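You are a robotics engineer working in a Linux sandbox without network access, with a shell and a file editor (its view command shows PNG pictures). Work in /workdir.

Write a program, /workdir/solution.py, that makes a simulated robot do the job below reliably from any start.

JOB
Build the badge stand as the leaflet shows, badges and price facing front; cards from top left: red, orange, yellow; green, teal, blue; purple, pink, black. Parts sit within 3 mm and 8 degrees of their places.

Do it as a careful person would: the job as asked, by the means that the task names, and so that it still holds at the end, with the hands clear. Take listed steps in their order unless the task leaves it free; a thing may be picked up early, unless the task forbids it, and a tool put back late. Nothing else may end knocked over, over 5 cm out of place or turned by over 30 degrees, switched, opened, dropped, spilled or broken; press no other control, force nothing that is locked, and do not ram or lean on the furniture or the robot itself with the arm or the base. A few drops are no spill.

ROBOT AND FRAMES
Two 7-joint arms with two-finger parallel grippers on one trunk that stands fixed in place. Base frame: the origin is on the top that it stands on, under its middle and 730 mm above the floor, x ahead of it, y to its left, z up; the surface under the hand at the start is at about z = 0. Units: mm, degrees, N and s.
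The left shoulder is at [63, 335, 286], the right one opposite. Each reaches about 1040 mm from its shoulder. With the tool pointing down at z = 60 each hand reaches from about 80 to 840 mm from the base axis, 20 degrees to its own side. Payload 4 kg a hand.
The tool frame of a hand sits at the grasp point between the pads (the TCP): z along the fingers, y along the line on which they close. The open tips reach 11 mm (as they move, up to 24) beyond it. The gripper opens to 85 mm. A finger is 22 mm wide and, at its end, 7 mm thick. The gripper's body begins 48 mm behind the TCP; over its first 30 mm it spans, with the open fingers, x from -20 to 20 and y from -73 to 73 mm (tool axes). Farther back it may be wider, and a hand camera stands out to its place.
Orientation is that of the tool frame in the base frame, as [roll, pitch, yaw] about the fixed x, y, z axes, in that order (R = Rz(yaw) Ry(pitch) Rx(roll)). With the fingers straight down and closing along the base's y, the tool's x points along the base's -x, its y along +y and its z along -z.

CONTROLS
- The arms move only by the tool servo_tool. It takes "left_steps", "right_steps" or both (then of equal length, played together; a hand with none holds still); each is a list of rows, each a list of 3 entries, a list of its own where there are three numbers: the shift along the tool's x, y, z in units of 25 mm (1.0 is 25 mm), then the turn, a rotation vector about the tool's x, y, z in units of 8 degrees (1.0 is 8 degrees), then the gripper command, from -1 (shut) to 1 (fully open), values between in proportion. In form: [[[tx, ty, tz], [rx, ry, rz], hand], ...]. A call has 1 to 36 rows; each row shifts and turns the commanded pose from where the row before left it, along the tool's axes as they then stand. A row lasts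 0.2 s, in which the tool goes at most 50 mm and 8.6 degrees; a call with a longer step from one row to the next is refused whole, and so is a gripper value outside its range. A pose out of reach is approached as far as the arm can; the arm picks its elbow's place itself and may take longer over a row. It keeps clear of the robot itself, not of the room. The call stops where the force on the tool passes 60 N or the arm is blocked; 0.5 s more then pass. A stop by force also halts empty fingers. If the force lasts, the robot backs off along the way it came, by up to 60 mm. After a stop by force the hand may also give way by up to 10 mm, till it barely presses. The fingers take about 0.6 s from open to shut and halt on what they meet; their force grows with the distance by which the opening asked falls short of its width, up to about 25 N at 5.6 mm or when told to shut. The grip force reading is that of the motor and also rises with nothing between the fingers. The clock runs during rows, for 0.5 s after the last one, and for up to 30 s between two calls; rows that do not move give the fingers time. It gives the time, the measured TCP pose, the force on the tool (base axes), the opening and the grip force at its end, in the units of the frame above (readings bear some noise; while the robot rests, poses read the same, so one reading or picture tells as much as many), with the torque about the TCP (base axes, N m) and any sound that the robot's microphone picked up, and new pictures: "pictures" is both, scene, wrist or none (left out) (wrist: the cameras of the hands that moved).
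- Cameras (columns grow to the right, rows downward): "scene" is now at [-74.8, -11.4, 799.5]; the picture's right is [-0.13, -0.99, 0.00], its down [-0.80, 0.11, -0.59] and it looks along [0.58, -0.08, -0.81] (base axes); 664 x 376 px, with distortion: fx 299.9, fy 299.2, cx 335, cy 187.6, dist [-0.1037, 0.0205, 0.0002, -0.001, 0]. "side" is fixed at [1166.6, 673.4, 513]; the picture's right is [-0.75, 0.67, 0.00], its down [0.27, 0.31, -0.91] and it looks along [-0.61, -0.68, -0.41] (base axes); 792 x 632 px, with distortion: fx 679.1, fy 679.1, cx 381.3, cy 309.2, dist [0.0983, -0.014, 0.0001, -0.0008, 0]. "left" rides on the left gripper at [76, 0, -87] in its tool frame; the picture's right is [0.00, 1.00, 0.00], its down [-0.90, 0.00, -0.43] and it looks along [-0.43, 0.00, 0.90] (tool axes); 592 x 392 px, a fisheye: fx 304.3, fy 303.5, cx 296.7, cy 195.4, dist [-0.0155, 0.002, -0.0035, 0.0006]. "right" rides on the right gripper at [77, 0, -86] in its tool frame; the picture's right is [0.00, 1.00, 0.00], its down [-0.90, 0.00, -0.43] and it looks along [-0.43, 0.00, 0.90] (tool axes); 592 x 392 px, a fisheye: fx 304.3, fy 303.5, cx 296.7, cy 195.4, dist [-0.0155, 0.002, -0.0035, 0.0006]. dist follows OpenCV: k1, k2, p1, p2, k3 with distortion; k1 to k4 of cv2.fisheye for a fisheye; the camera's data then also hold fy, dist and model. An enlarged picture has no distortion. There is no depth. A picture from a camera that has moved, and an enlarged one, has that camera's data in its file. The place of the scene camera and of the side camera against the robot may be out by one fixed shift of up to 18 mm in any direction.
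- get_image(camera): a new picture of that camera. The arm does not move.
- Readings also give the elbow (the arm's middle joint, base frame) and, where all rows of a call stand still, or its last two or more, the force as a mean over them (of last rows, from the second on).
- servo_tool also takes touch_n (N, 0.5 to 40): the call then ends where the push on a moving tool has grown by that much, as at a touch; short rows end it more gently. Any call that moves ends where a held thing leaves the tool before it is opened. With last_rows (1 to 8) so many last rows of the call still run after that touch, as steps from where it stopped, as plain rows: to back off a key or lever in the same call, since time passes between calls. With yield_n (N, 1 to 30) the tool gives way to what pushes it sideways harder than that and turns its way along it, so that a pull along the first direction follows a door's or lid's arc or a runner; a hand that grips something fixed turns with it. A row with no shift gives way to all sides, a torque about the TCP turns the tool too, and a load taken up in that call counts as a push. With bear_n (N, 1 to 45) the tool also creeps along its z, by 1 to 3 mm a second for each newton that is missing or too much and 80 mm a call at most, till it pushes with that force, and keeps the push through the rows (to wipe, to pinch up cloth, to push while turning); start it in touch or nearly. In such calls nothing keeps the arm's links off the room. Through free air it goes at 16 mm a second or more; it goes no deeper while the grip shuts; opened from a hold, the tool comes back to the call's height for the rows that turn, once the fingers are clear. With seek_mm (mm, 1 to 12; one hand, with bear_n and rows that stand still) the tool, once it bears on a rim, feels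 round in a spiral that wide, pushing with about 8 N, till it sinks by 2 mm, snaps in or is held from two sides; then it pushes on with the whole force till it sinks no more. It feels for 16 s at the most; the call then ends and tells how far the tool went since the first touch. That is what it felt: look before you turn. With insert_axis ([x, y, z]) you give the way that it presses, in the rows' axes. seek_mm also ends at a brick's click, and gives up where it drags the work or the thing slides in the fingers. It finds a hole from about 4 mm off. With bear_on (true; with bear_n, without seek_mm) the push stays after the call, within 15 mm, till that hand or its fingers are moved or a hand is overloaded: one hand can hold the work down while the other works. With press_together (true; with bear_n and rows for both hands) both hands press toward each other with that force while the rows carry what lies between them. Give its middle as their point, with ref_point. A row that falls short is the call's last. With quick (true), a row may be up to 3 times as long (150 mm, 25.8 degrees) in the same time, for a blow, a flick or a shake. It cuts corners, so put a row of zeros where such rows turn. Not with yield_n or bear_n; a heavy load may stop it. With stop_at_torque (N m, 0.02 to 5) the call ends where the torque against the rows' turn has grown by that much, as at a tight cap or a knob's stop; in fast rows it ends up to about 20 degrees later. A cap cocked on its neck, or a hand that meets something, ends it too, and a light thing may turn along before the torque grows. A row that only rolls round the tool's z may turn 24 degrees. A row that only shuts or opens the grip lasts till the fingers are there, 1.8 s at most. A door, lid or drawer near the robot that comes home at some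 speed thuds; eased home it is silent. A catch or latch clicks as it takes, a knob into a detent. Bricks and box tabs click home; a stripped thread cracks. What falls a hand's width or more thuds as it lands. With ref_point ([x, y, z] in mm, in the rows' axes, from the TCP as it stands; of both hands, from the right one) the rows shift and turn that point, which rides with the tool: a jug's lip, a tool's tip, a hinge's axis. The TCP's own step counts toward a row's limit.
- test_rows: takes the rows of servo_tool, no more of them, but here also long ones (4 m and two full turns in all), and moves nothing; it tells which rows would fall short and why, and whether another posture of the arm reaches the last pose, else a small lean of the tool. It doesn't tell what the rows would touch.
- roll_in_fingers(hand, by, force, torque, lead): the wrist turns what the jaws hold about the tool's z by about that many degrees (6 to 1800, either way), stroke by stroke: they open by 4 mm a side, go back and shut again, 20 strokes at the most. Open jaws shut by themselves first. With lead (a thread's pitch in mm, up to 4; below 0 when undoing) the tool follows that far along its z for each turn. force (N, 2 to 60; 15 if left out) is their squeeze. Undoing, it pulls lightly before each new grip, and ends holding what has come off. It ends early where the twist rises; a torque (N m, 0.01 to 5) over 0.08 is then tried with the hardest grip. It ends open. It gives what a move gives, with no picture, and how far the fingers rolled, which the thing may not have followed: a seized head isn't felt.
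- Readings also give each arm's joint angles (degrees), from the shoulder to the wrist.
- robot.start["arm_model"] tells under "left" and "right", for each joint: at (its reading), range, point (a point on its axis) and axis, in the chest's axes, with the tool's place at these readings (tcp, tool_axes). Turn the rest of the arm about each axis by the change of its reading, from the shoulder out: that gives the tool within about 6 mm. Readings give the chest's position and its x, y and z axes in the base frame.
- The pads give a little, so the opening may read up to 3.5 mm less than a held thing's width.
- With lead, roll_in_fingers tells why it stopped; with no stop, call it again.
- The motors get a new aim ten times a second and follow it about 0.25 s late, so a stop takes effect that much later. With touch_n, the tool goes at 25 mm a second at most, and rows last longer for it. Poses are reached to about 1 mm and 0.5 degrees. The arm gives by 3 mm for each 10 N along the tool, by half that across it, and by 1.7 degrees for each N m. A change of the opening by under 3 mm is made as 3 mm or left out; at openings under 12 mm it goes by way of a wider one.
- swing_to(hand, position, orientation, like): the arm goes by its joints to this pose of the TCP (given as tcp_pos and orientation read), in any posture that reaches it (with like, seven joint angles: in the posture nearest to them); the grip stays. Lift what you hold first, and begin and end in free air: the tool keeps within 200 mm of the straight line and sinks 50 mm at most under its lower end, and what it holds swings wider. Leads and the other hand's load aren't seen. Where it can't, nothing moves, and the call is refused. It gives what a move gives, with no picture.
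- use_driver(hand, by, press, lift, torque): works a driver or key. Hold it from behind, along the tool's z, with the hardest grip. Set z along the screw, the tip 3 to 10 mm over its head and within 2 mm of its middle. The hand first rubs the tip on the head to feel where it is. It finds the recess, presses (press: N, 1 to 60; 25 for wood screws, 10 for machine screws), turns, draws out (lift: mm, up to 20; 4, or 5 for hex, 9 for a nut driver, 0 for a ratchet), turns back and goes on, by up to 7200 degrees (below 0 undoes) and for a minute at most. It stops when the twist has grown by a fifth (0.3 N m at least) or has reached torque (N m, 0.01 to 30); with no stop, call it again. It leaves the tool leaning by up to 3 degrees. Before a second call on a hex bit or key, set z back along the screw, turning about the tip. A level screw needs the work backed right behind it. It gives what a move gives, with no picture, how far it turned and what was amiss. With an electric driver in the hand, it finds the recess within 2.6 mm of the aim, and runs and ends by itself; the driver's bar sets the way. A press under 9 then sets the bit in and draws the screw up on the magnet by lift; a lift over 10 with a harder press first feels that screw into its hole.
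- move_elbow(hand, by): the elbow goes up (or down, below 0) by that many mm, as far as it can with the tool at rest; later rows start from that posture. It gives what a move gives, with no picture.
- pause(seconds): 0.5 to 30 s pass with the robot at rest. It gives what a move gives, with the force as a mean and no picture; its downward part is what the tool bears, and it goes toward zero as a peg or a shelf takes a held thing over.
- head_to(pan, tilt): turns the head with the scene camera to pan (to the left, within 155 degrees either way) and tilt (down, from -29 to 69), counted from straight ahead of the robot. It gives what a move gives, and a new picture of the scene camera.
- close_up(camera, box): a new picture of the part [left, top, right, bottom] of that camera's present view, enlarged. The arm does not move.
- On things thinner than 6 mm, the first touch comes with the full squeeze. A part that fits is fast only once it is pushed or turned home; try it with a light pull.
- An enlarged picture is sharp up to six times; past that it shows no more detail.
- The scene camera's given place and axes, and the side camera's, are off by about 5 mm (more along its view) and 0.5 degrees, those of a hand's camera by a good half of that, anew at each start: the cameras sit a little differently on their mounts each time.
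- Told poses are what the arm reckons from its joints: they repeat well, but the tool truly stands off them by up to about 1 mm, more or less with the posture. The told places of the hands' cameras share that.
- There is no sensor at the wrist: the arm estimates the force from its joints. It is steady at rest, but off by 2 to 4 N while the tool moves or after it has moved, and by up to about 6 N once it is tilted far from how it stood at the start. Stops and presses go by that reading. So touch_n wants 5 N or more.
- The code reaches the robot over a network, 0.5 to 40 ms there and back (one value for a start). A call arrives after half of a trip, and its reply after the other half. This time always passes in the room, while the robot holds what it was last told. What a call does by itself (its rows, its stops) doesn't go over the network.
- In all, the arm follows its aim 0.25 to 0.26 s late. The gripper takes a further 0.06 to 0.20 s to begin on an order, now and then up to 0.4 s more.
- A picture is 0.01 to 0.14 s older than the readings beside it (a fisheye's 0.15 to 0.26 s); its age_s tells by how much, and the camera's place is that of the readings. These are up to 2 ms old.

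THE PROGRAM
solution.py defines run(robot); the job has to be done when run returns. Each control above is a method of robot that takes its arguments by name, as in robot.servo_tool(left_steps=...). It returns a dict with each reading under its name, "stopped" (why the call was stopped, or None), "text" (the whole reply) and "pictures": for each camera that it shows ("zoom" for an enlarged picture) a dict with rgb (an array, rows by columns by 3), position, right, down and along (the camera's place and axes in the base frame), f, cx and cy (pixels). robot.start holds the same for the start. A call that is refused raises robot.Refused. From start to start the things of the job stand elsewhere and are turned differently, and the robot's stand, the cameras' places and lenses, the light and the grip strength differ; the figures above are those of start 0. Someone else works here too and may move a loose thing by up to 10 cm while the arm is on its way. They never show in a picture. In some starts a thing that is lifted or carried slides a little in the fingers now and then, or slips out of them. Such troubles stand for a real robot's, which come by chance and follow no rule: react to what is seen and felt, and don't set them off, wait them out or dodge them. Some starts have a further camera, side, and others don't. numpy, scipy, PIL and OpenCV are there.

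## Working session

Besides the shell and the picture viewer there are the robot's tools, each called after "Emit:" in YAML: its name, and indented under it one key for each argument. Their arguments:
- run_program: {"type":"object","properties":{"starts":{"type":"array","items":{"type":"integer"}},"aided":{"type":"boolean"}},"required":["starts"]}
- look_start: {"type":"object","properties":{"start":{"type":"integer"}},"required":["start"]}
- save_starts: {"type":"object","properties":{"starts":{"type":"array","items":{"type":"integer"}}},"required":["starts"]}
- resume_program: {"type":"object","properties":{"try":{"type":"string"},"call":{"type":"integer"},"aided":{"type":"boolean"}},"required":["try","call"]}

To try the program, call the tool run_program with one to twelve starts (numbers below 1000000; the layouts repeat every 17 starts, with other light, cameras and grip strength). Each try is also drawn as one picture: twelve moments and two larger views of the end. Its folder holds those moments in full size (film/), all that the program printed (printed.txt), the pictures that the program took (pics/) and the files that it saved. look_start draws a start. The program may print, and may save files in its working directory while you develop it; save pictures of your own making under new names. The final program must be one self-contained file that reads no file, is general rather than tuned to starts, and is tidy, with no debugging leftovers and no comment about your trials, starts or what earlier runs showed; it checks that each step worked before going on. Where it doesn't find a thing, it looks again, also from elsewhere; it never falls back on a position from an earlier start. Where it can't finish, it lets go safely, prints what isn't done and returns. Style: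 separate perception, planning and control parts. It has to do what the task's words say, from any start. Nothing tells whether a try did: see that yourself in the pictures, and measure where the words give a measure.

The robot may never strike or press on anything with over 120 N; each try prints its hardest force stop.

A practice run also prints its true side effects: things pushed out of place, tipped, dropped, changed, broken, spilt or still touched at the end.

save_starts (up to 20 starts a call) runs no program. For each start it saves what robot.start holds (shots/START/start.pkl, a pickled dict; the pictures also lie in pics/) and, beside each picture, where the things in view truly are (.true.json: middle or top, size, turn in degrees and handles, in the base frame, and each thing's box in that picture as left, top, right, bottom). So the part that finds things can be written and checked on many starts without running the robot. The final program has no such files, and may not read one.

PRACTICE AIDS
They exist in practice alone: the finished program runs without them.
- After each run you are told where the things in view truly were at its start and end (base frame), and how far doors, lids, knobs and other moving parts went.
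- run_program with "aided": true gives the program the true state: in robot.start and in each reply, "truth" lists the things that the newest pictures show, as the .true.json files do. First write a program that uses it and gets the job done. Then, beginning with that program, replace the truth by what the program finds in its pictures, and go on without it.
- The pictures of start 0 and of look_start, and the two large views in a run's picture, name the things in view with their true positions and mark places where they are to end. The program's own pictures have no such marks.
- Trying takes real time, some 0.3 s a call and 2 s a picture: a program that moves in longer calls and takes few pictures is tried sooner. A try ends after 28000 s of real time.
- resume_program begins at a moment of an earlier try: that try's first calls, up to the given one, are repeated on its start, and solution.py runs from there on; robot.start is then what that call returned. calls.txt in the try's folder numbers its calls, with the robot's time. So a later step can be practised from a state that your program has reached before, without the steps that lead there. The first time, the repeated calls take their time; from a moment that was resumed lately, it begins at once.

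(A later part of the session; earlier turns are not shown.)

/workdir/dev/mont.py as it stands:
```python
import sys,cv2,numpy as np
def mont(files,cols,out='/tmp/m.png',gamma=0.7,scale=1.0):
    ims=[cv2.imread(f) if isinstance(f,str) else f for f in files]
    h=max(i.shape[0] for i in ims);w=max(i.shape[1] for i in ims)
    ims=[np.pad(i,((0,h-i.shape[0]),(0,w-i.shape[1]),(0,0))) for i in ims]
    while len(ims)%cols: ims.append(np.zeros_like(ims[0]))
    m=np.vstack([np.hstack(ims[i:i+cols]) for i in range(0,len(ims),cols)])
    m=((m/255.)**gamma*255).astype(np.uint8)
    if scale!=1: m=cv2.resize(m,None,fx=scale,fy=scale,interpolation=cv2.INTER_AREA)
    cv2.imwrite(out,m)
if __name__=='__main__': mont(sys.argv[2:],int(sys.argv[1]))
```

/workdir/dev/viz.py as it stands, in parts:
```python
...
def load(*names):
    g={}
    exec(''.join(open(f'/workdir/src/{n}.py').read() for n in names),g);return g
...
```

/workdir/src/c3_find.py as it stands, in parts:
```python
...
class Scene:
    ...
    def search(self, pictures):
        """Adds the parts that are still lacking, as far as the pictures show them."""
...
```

```bash
cd /workdir && for s in 0 4; do echo == $s; grep -v "call \|inspect" runs/010_start$s/trace.txt | cut -c1-170 | tail -22; done; cat runs/010_start*/trace.txt | grep "fit" | awk '{print}' | python3 -c "
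import sys,re,collections,numpy as np
d=collections.defaultdict(list)
for l in sys.stdin:
    m=re.search(r'fit\d+ (.{3,6}?) +s=([\d.]+)/(\d+) x=([\d.]+)',l)
    if not m: continue
    n=m[1].strip();n='card' if n[:3] in 'red ora yel gre tea blu pur pin bla car'.split() else n
    d[n,'st=' in l].append([float(m[2]),int(m[3]),float(m[4])])
for k,v in sorted(d.items()):
    v=np.array(v);print(k,len(v),'s',np.sort(v[:,0])[:5],np.median(v[:,0]),'n',np.sort(v[:,1])[:3],'x',np.sort(v[:,2])[:5],np.median(v[:,2]))
"
```

```text
== 0
[154 t=329]    err [  0.09  -0.17 -10.95   0.8    0.    -0.04] doubt 0.36 track [ 0.3   0.24  0.17  0.   -0.12  0.  ]
[154 t=329] DONE top rail [ 0.09 -0.17  0.05  0.8   0.   -0.04] TRUE drilled rail [515.0, 15.0, 113.0] yaw 90.0 tilt 0 z [102.0, 124.0]
[154 t=329] SEAT red card
[155 t=334]  pick left [558.41 219.84   9.79] x 0 lean 0 open 16.5
[157 t=340]   fit34 red ca s=0.83/33 x=0.86 d=[ 0.36 -0.27 -0.4   0.5  -0.01 -0.23]
[161 t=346]   held w 1.6 f 18.6 J [ -6.  43. -32.  88.  26.  56.  57.]
[164 t=350]   fit35 red ca s=0.85/56 x=0.88 d=[ 0.19  0.41 -0.37 -0.07  0.03 -0.15] | drille s=0.72/229 x=0.70 st=[ 0.07 -1.01 -1.46]
[164 t=350]    err [ 0.28 -1.02 11.4   0.01 -0.05  0.  ] doubt 0.58 track [ 0.26 -0.15  0.35  0.12 -0.02 -0.07]
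[167 t=352]   fit36 red ca s=0.88/61 x=0.88 d=[ 0.14 -0.06 -0.03 -0.06  0.05  0.01] | drille s=0.71/221 x=0.68 st=[ 0.12 -0.97 -1.36]
[167 t=352]    err [-0.58 -0.12  3.73 -0.04 -0.01 -0.  ] doubt 0.50 track [ 0.41 -0.04  0.09 -0.01 -0.03 -0.  ]
[169 t=356]   pressed 0 True [  0.14  -0.16 -10.78  -0.04  -0.01  -0.  ] F [-1.9  0.8  5.4]
[174 t=360]   fit37 red ca s=0.76/70 x=0.81 d=[ 0.04  0.29 -0.    3.57 -0.02  0.06] | drille s=0.64/232 x=0.61 st=[ 0.03 -1.15 -1.48]
[174 t=360]    err [  0.17   0.1  -10.76   3.54  -0.01   0.09] doubt 0.50 track [-0.24  0.05  0.28  0.    0.    0.  ]
[174 t=360] DONE red card [ 0.17  0.1   0.24  3.54 -0.01  0.09] TRUE red badge card [520.0, -47.0, 148.0] yaw 90.0 tilt 6 z [113.0, 183.0]
[174 t=360] SEAT orange card
[174 t=360]  pick left [659.57 220.12   9.83] x 0 lean 0 open 16.5
[176 t=365]   fit38 orange s=0.80/33 x=0.79 d=[ 0.11  0.9  -0.24  1.54  0.   -0.37]
[180 t=371]   held w 1.6 f 18.0 J [ -3.  54. -31.  63.  27.  69.  64.]
[181 t=373]   text: heard: thud
[181 t=373] TROUBLE in travel Trouble the left arm did not arrive
[181 t=373] TROUBLE in fit_in Trouble the left arm did not arrive
[181 t=373] END real 627 cpu 56
== 4
[226 t=436]   pressed 0 True [ -0.36  -0.22 -10.65   0.02   0.12  -0.18] F [-0.4 -2.   0.5]
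[231 t=440]   fit50 green  s=0.84/72 x=0.83 d=[-0.27  0.78  0.51  4.55  0.08 -0.2 ] | plain  s=0.75/88 x=0.71 st=[ 0.33 -0.12 -0.69]
[231 t=440]    err [ -0.45   0.51 -10.44   4.6   -0.    -0.09] doubt 0.60 track [-0.12  0.06  0.03 -0.    0.06  0.  ]
[231 t=440] DONE green card [-0.45  0.51  0.56  4.6  -0.   -0.09] TRUE green badge card [565.0, -48.0, 118.0] yaw 90.0 tilt 6 z [83.0, 153.0]
[231 t=440] SEAT teal card
[231 t=440]  pick left [508.85 219.68   9.04] x 0 lean 0 open 12.5
[233 t=444]   fit51 teal c s=0.81/44 x=0.79 d=[ 0.48 -0.15  0.15  1.31 -0.02 -0.57]
[237 t=450]   held w 1.5 f 25.0 J [ -9.  39. -35.  98.  28.  52.  52.]
[240 t=455]   fit52 teal c s=0.77/28 x=0.84 d=[ 0.27  0.15 -0.22 -0.28 -0.21  0.03] | plain  s=0.83/42 x=0.54 st=[ 0.48  0.18 -0.05]
[240 t=455]    err [-0.57 -0.07 11.85 -0.35 -0.34  0.11] doubt 0.87 track [-0.05 -0.08 -0.17  0.04 -0.08  0.  ]
[243 t=457]   fit53 teal c s=0.79/42 x=0.83 d=[-0.29  0.32  0.02  0.07  0.1   0.07] | plain  s=0.81/33 x=0.67 st=[ 0.39  0.22 -0.03]
[243 t=457]    err [-0.4   0.39  4.31  0.21  0.17  0.1 ] doubt 0.67 track [ 0.02 -0.16 -0.16 -0.09  0.04 -0.06]
[245 t=461]   pressed 0 True [ -0.36  -0.98 -10.08  -0.19   0.17   0.1 ] F [-1.  -0.7  3.6]
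[250 t=466]   fit54 teal c s=0.61/38 x=0.51 d=[-0.31 -0.55 -0.37 -0.22 -0.01 -0.28] | plain  s=0.76/35 x=0.00 st=[0. 0. 0.]
[250 t=466]    err [ -0.31   0.   -11.61  -0.26  -0.01  -0.33] doubt 0.86 track [-0.24 -0.42  0.08 -0.06  0.   -0.  ]
[250 t=466] DONE teal card [-0.31  0.   -0.61 -0.26 -0.01 -0.33] TRUE teal badge card [566.0, 15.0, 118.0] yaw 90.0 tilt 6 z [83.0, 153.0]
[250 t=466] SEAT blue card
[251 t=470]  pick left [510.18 319.87   8.85] x 0 lean 0 open 16.5
[253 t=474]   fit55 blue c s=0.87/43 x=0.89 d=[0.61 0.97 0.16 2.67 0.01 0.31]
[257 t=480] TROUBLE in pick Trouble the blue card does not come up
[257 t=480] TROUBLE in fit_in Trouble the blue card does not come up
[257 t=480] END real 823 cpu 59
('card', False) 120 s [0.72 0.72 0.72 0.74 0.74] 0.83 n [12. 16. 18.] x [0.69 0.69 0.71 0.72 0.72] 0.86
('card', True) 99 s [0.24 0.48 0.57 0.58 0.59] 0.83 n [18. 18. 19.] x [0.01 0.45 0.45 0.45 0.46] 0.86
('cheek', False) 18 s [0.62 0.67 0.68 0.69 0.7 ] 0.78 n [28. 37. 38.] x [0.52 0.56 0.57 0.61 0.62] 0.68
('cheek', True) 68 s [0.62 0.67 0.71 0.72 0.72] 0.825 n [134. 134. 136.] x [0.67 0.69 0.69 0.74 0.74] 0.785
('dowel', False) 6 s [0.69 0.71 0.74 0.78 0.78] 0.76 n [38. 38. 38.] x [0.72 0.74 0.77 0.78 0.78] 0.775
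('dowel', True) 18 s [0.46 0.54 0.55 0.6  0.64] 0.705 n [60. 60. 60.] x [0.54 0.6  0.61 0.64 0.65] 0.715
('drille', False) 5 s [0.82 0.83 0.83 0.84 0.86] 0.83 n [154. 154. 159.] x [0.7  0.77 0.77 0.8  0.82] 0.77
('drille', True) 15 s [0.68 0.71 0.71 0.71 0.71] 0.74 n [211. 212. 217.] x [0.57 0.57 0.61 0.63 0.64] 0.68
('header', False) 3 s [0.58 0.75 0.87] 0.75 n [82. 83. 84.] x [0.57 0.86 0.86] 0.86
('header', True) 10 s [0.19 0.35 0.36 0.63 0.63] 0.76 n [208. 211. 212.] x [0.06 0.12 0.13 0.56 0.58] 0.665
('plain', False) 16 s [0.78 0.8  0.8  0.81 0.82] 0.83 n [136. 141. 142.] x [0.4  0.47 0.51 0.54 0.64] 0.6699999999999999
('plain', True) 39 s [0.73 0.75 0.79 0.79 0.8 ] 0.86 n [195. 197. 197.] x [0.6  0.66 0.68 0.69 0.69] 0.74
('price', False) 18 s [0.59 0.6  0.61 0.63 0.65] 0.71 n [28. 28. 28.] x [0.62 0.64 0.66 0.66 0.71] 0.8200000000000001
('price', True) 9 s [0.6  0.64 0.72 0.74 0.75] 0.75 n [33. 37. 38.] x [0.51 0.52 0.57 0.58 0.59] 0.59
```

```bash
cd /workdir && tail -8 runs/010_start5/trace.txt | cut -c1-300; grep -h "text:\|stop: [a-zA-MO-Z]" runs/01[01]*/trace.txt | sed 's/^\[[^]]*\]//' | cut -c1-110 | sed 's/pos.*//' | sort | uniq -c | sort -rn | head -20; grep -h "s=0.24" runs/010*/trace.txt | cut -c1-200; grep -l "s=0.24" runs/010*/trace.txt; python3 - <<'E'
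import pickle
s=pickle.load(open('/workdir/shots/0/start.pkl','rb'))
print(s['arm_model']['left']['range']); print([k for k in s])
E
```

```text
[36 t=97] SEARCH lacking 0 8
[37 t=131]   text: left hand out of reach, approached as far as the arm can: row 13 (row 13: joint 6 at its end (1 is at the shoulder); short by 5.0 mm and 3.0 degrees)
[37 t=131] TROUBLE in travel Trouble the left arm did not arrive
[37 t=131] TROUBLE in survey Trouble the left arm did not arrive
[37 t=131] END real 286 cpu 43
     14    call left stop: stopped in row 20 (left hand): the force on the tool changed 
      6    call left stop: stopped in row 19 (left hand): the force on the tool changed 
      4    text: heard: thud
      4    call right stop: stopped in row 6 (right hand): the force on the tool changed 
      4    call left stop: stopped in row 7 (left hand): the force on the tool changed  
      4    call left stop: stopped in row 13 (left hand): the force on the tool changed 
      2    call left stop: stopped in row 8 (left hand): the force on the tool changed  
      2    call left stop: stopped in row 5 (left hand): the held thing left the tool;  
      1    text: left hand out of reach, approached as far as the arm can: row 13 (row 13: joint 6 at its end (1 is at
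      1    call right stop: stopped in row 7 (right hand): the force on the tool changed 
      1    call left stop: stopped in row 9 (left hand): the held thing left the tool;  
      1    call left stop: stopped in row 22 (left hand): the held thing left the tool; 
      1    call left stop: stopped in row 11 (left hand): the held thing left the tool; 
[269 t=492]   fit57 blue c s=0.24/35 x=0.01 d=[ 0.12  0.12  0.14 -5.31  0.01 -0.06] | plain  s=0.72/34 x=0.71 st=[ 0. -0. -0.]
runs/010_start1/trace.txt
[[-175.0, 175.0], [-126.0, 126.0], [-175.0, 175.0], [2.0, 145.0], [-175.0, 175.0], [-117.0, 117.0], [-175.0, 175.0]]
['stopped', 'text', 't', 'left_tcp_pos', 'left_orientation', 'left_ft_force', 'left_torque', 'left_gripper_width', 'left_finger_force', 'left_joint angles', 'left_elbow', 'right_tcp_pos', 'right_orientation', 'right_ft_force', 'right_torque', 'right_gripper_width', 'right_finger_force', 'right_joint angles', 'right_elbow', 'chest position', 'chest axes', 'head pan, tilt', 'pictures', 'arm_model']
```

```bash
cd /workdir && ls runs/010_start7/pics | grep png | sed -n 15,24p; python3 dev/mont.py 2 $(ls runs/010_start7/pics/*.png | sed -n '15,18p')
```

```text
037_zoom.png
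041_zoom.png
044_zoom.png
046_zoom.png
051_zoom.png
053_zoom.png
055_zoom.png
058_zoom.png
060_zoom.png
064_zoom.png
```

View /tmp/m.png

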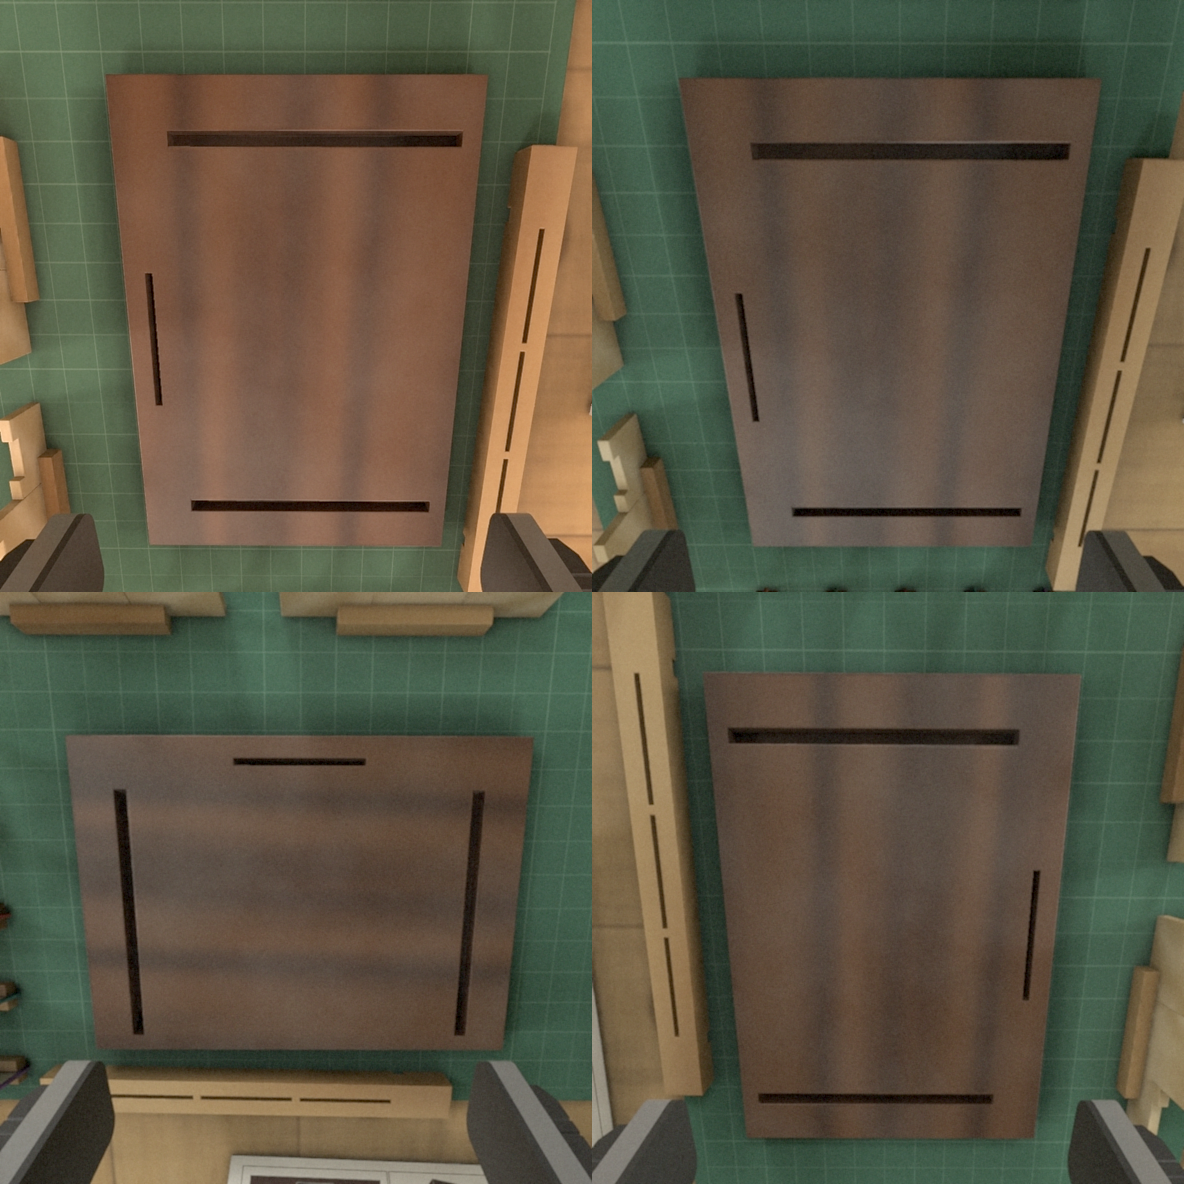

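```bash
cd /workdir && python3 dev/mont.py 2 runs/010_start7/pics/046_zoom.png runs/010_start7/pics/051_zoom.png runs/010_start7/pics/053_zoom.png runs/010_start7/pics/055_zoom.png; python3 -c "
import cv2,numpy as np
a=cv2.imread('/tmp/m.png');b=cv2.imread('/workdir/runs/010_start1/f057.jpg')
cv2.imwrite('/tmp/m.png',np.vstack([a[:592],b]))"; grep -n -B8 -A3 "s=0.24" runs/010_start1/trace.txt | cut -c1-200
```

```text
185-[256 t=478]   held w 1.6 f 31.5 J [ -8.  33. -13. 102.  10.  46.  80.]
186-[259 t=482]   fit55 blue c s=0.90/22 x=0.90 d=[ 0.22  0.41 -0.48 -0.02  0.1  -0.21] | plain  s=0.85/30 x=0.00 st=[-0.23 -0.07 -0.06]
187-[259 t=482]    err [-0.07  0.31 11.51  0.13  0.17 -0.08] doubt 1.78 track [ 0.12 -0.15 -0.   -0.09  0.04 -0.05]
188-[262 t=484]   fit56 blue c s=0.89/18 x=0.88 d=[-0.01  0.01 -0.27 -0.01  0.09 -0.01] | plain  s=0.79/28 x=0.00 st=[-0.27  0.07 -0.05]
189-[262 t=484]    err [-0.48 -0.16  3.73  0.12  0.26 -0.05] doubt 0.97 track [ 0.13 -0.3  -0.02 -0.08  0.1   0.05]
190-[263 t=486]   call left stop: None pos [563.5  76.9 173.1] F [-0.5 -0.5 -0.8] w 1.6
191-[264 t=488]   call left stop: None pos [563.   77.  165.6] F [ 0.6 -1.  -0.9] w 1.6
192-[264 t=488]   pressed 0 True [ -0.57   0.01 -10.98   0.12   0.26  -0.05] F [ 0.6 -1.  -0.9]
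193:[269 t=492]   fit57 blue c s=0.24/35 x=0.01 d=[ 0.12  0.12  0.14 -5.31  0.01 -0.06] | plain  s=0.72/34 x=0.71 st=[ 0. -0. -0.]
194-[269 t=492]    err [  0.44  -0.26 -10.7   -5.31   0.01  -0.17] doubt 1.25 track [ 0.12 -0.13  0.18 -0.   -0.   -0.  ]
195-[269 t=492] DONE blue card [ 0.44 -0.26  0.3  -5.31  0.01 -0.17] TRUE blue badge card [566.0, 76.0, 118.0] yaw 90.0 tilt 6 z [83.0, 153.0]
196-[269 t=492] SEAT purple card
```

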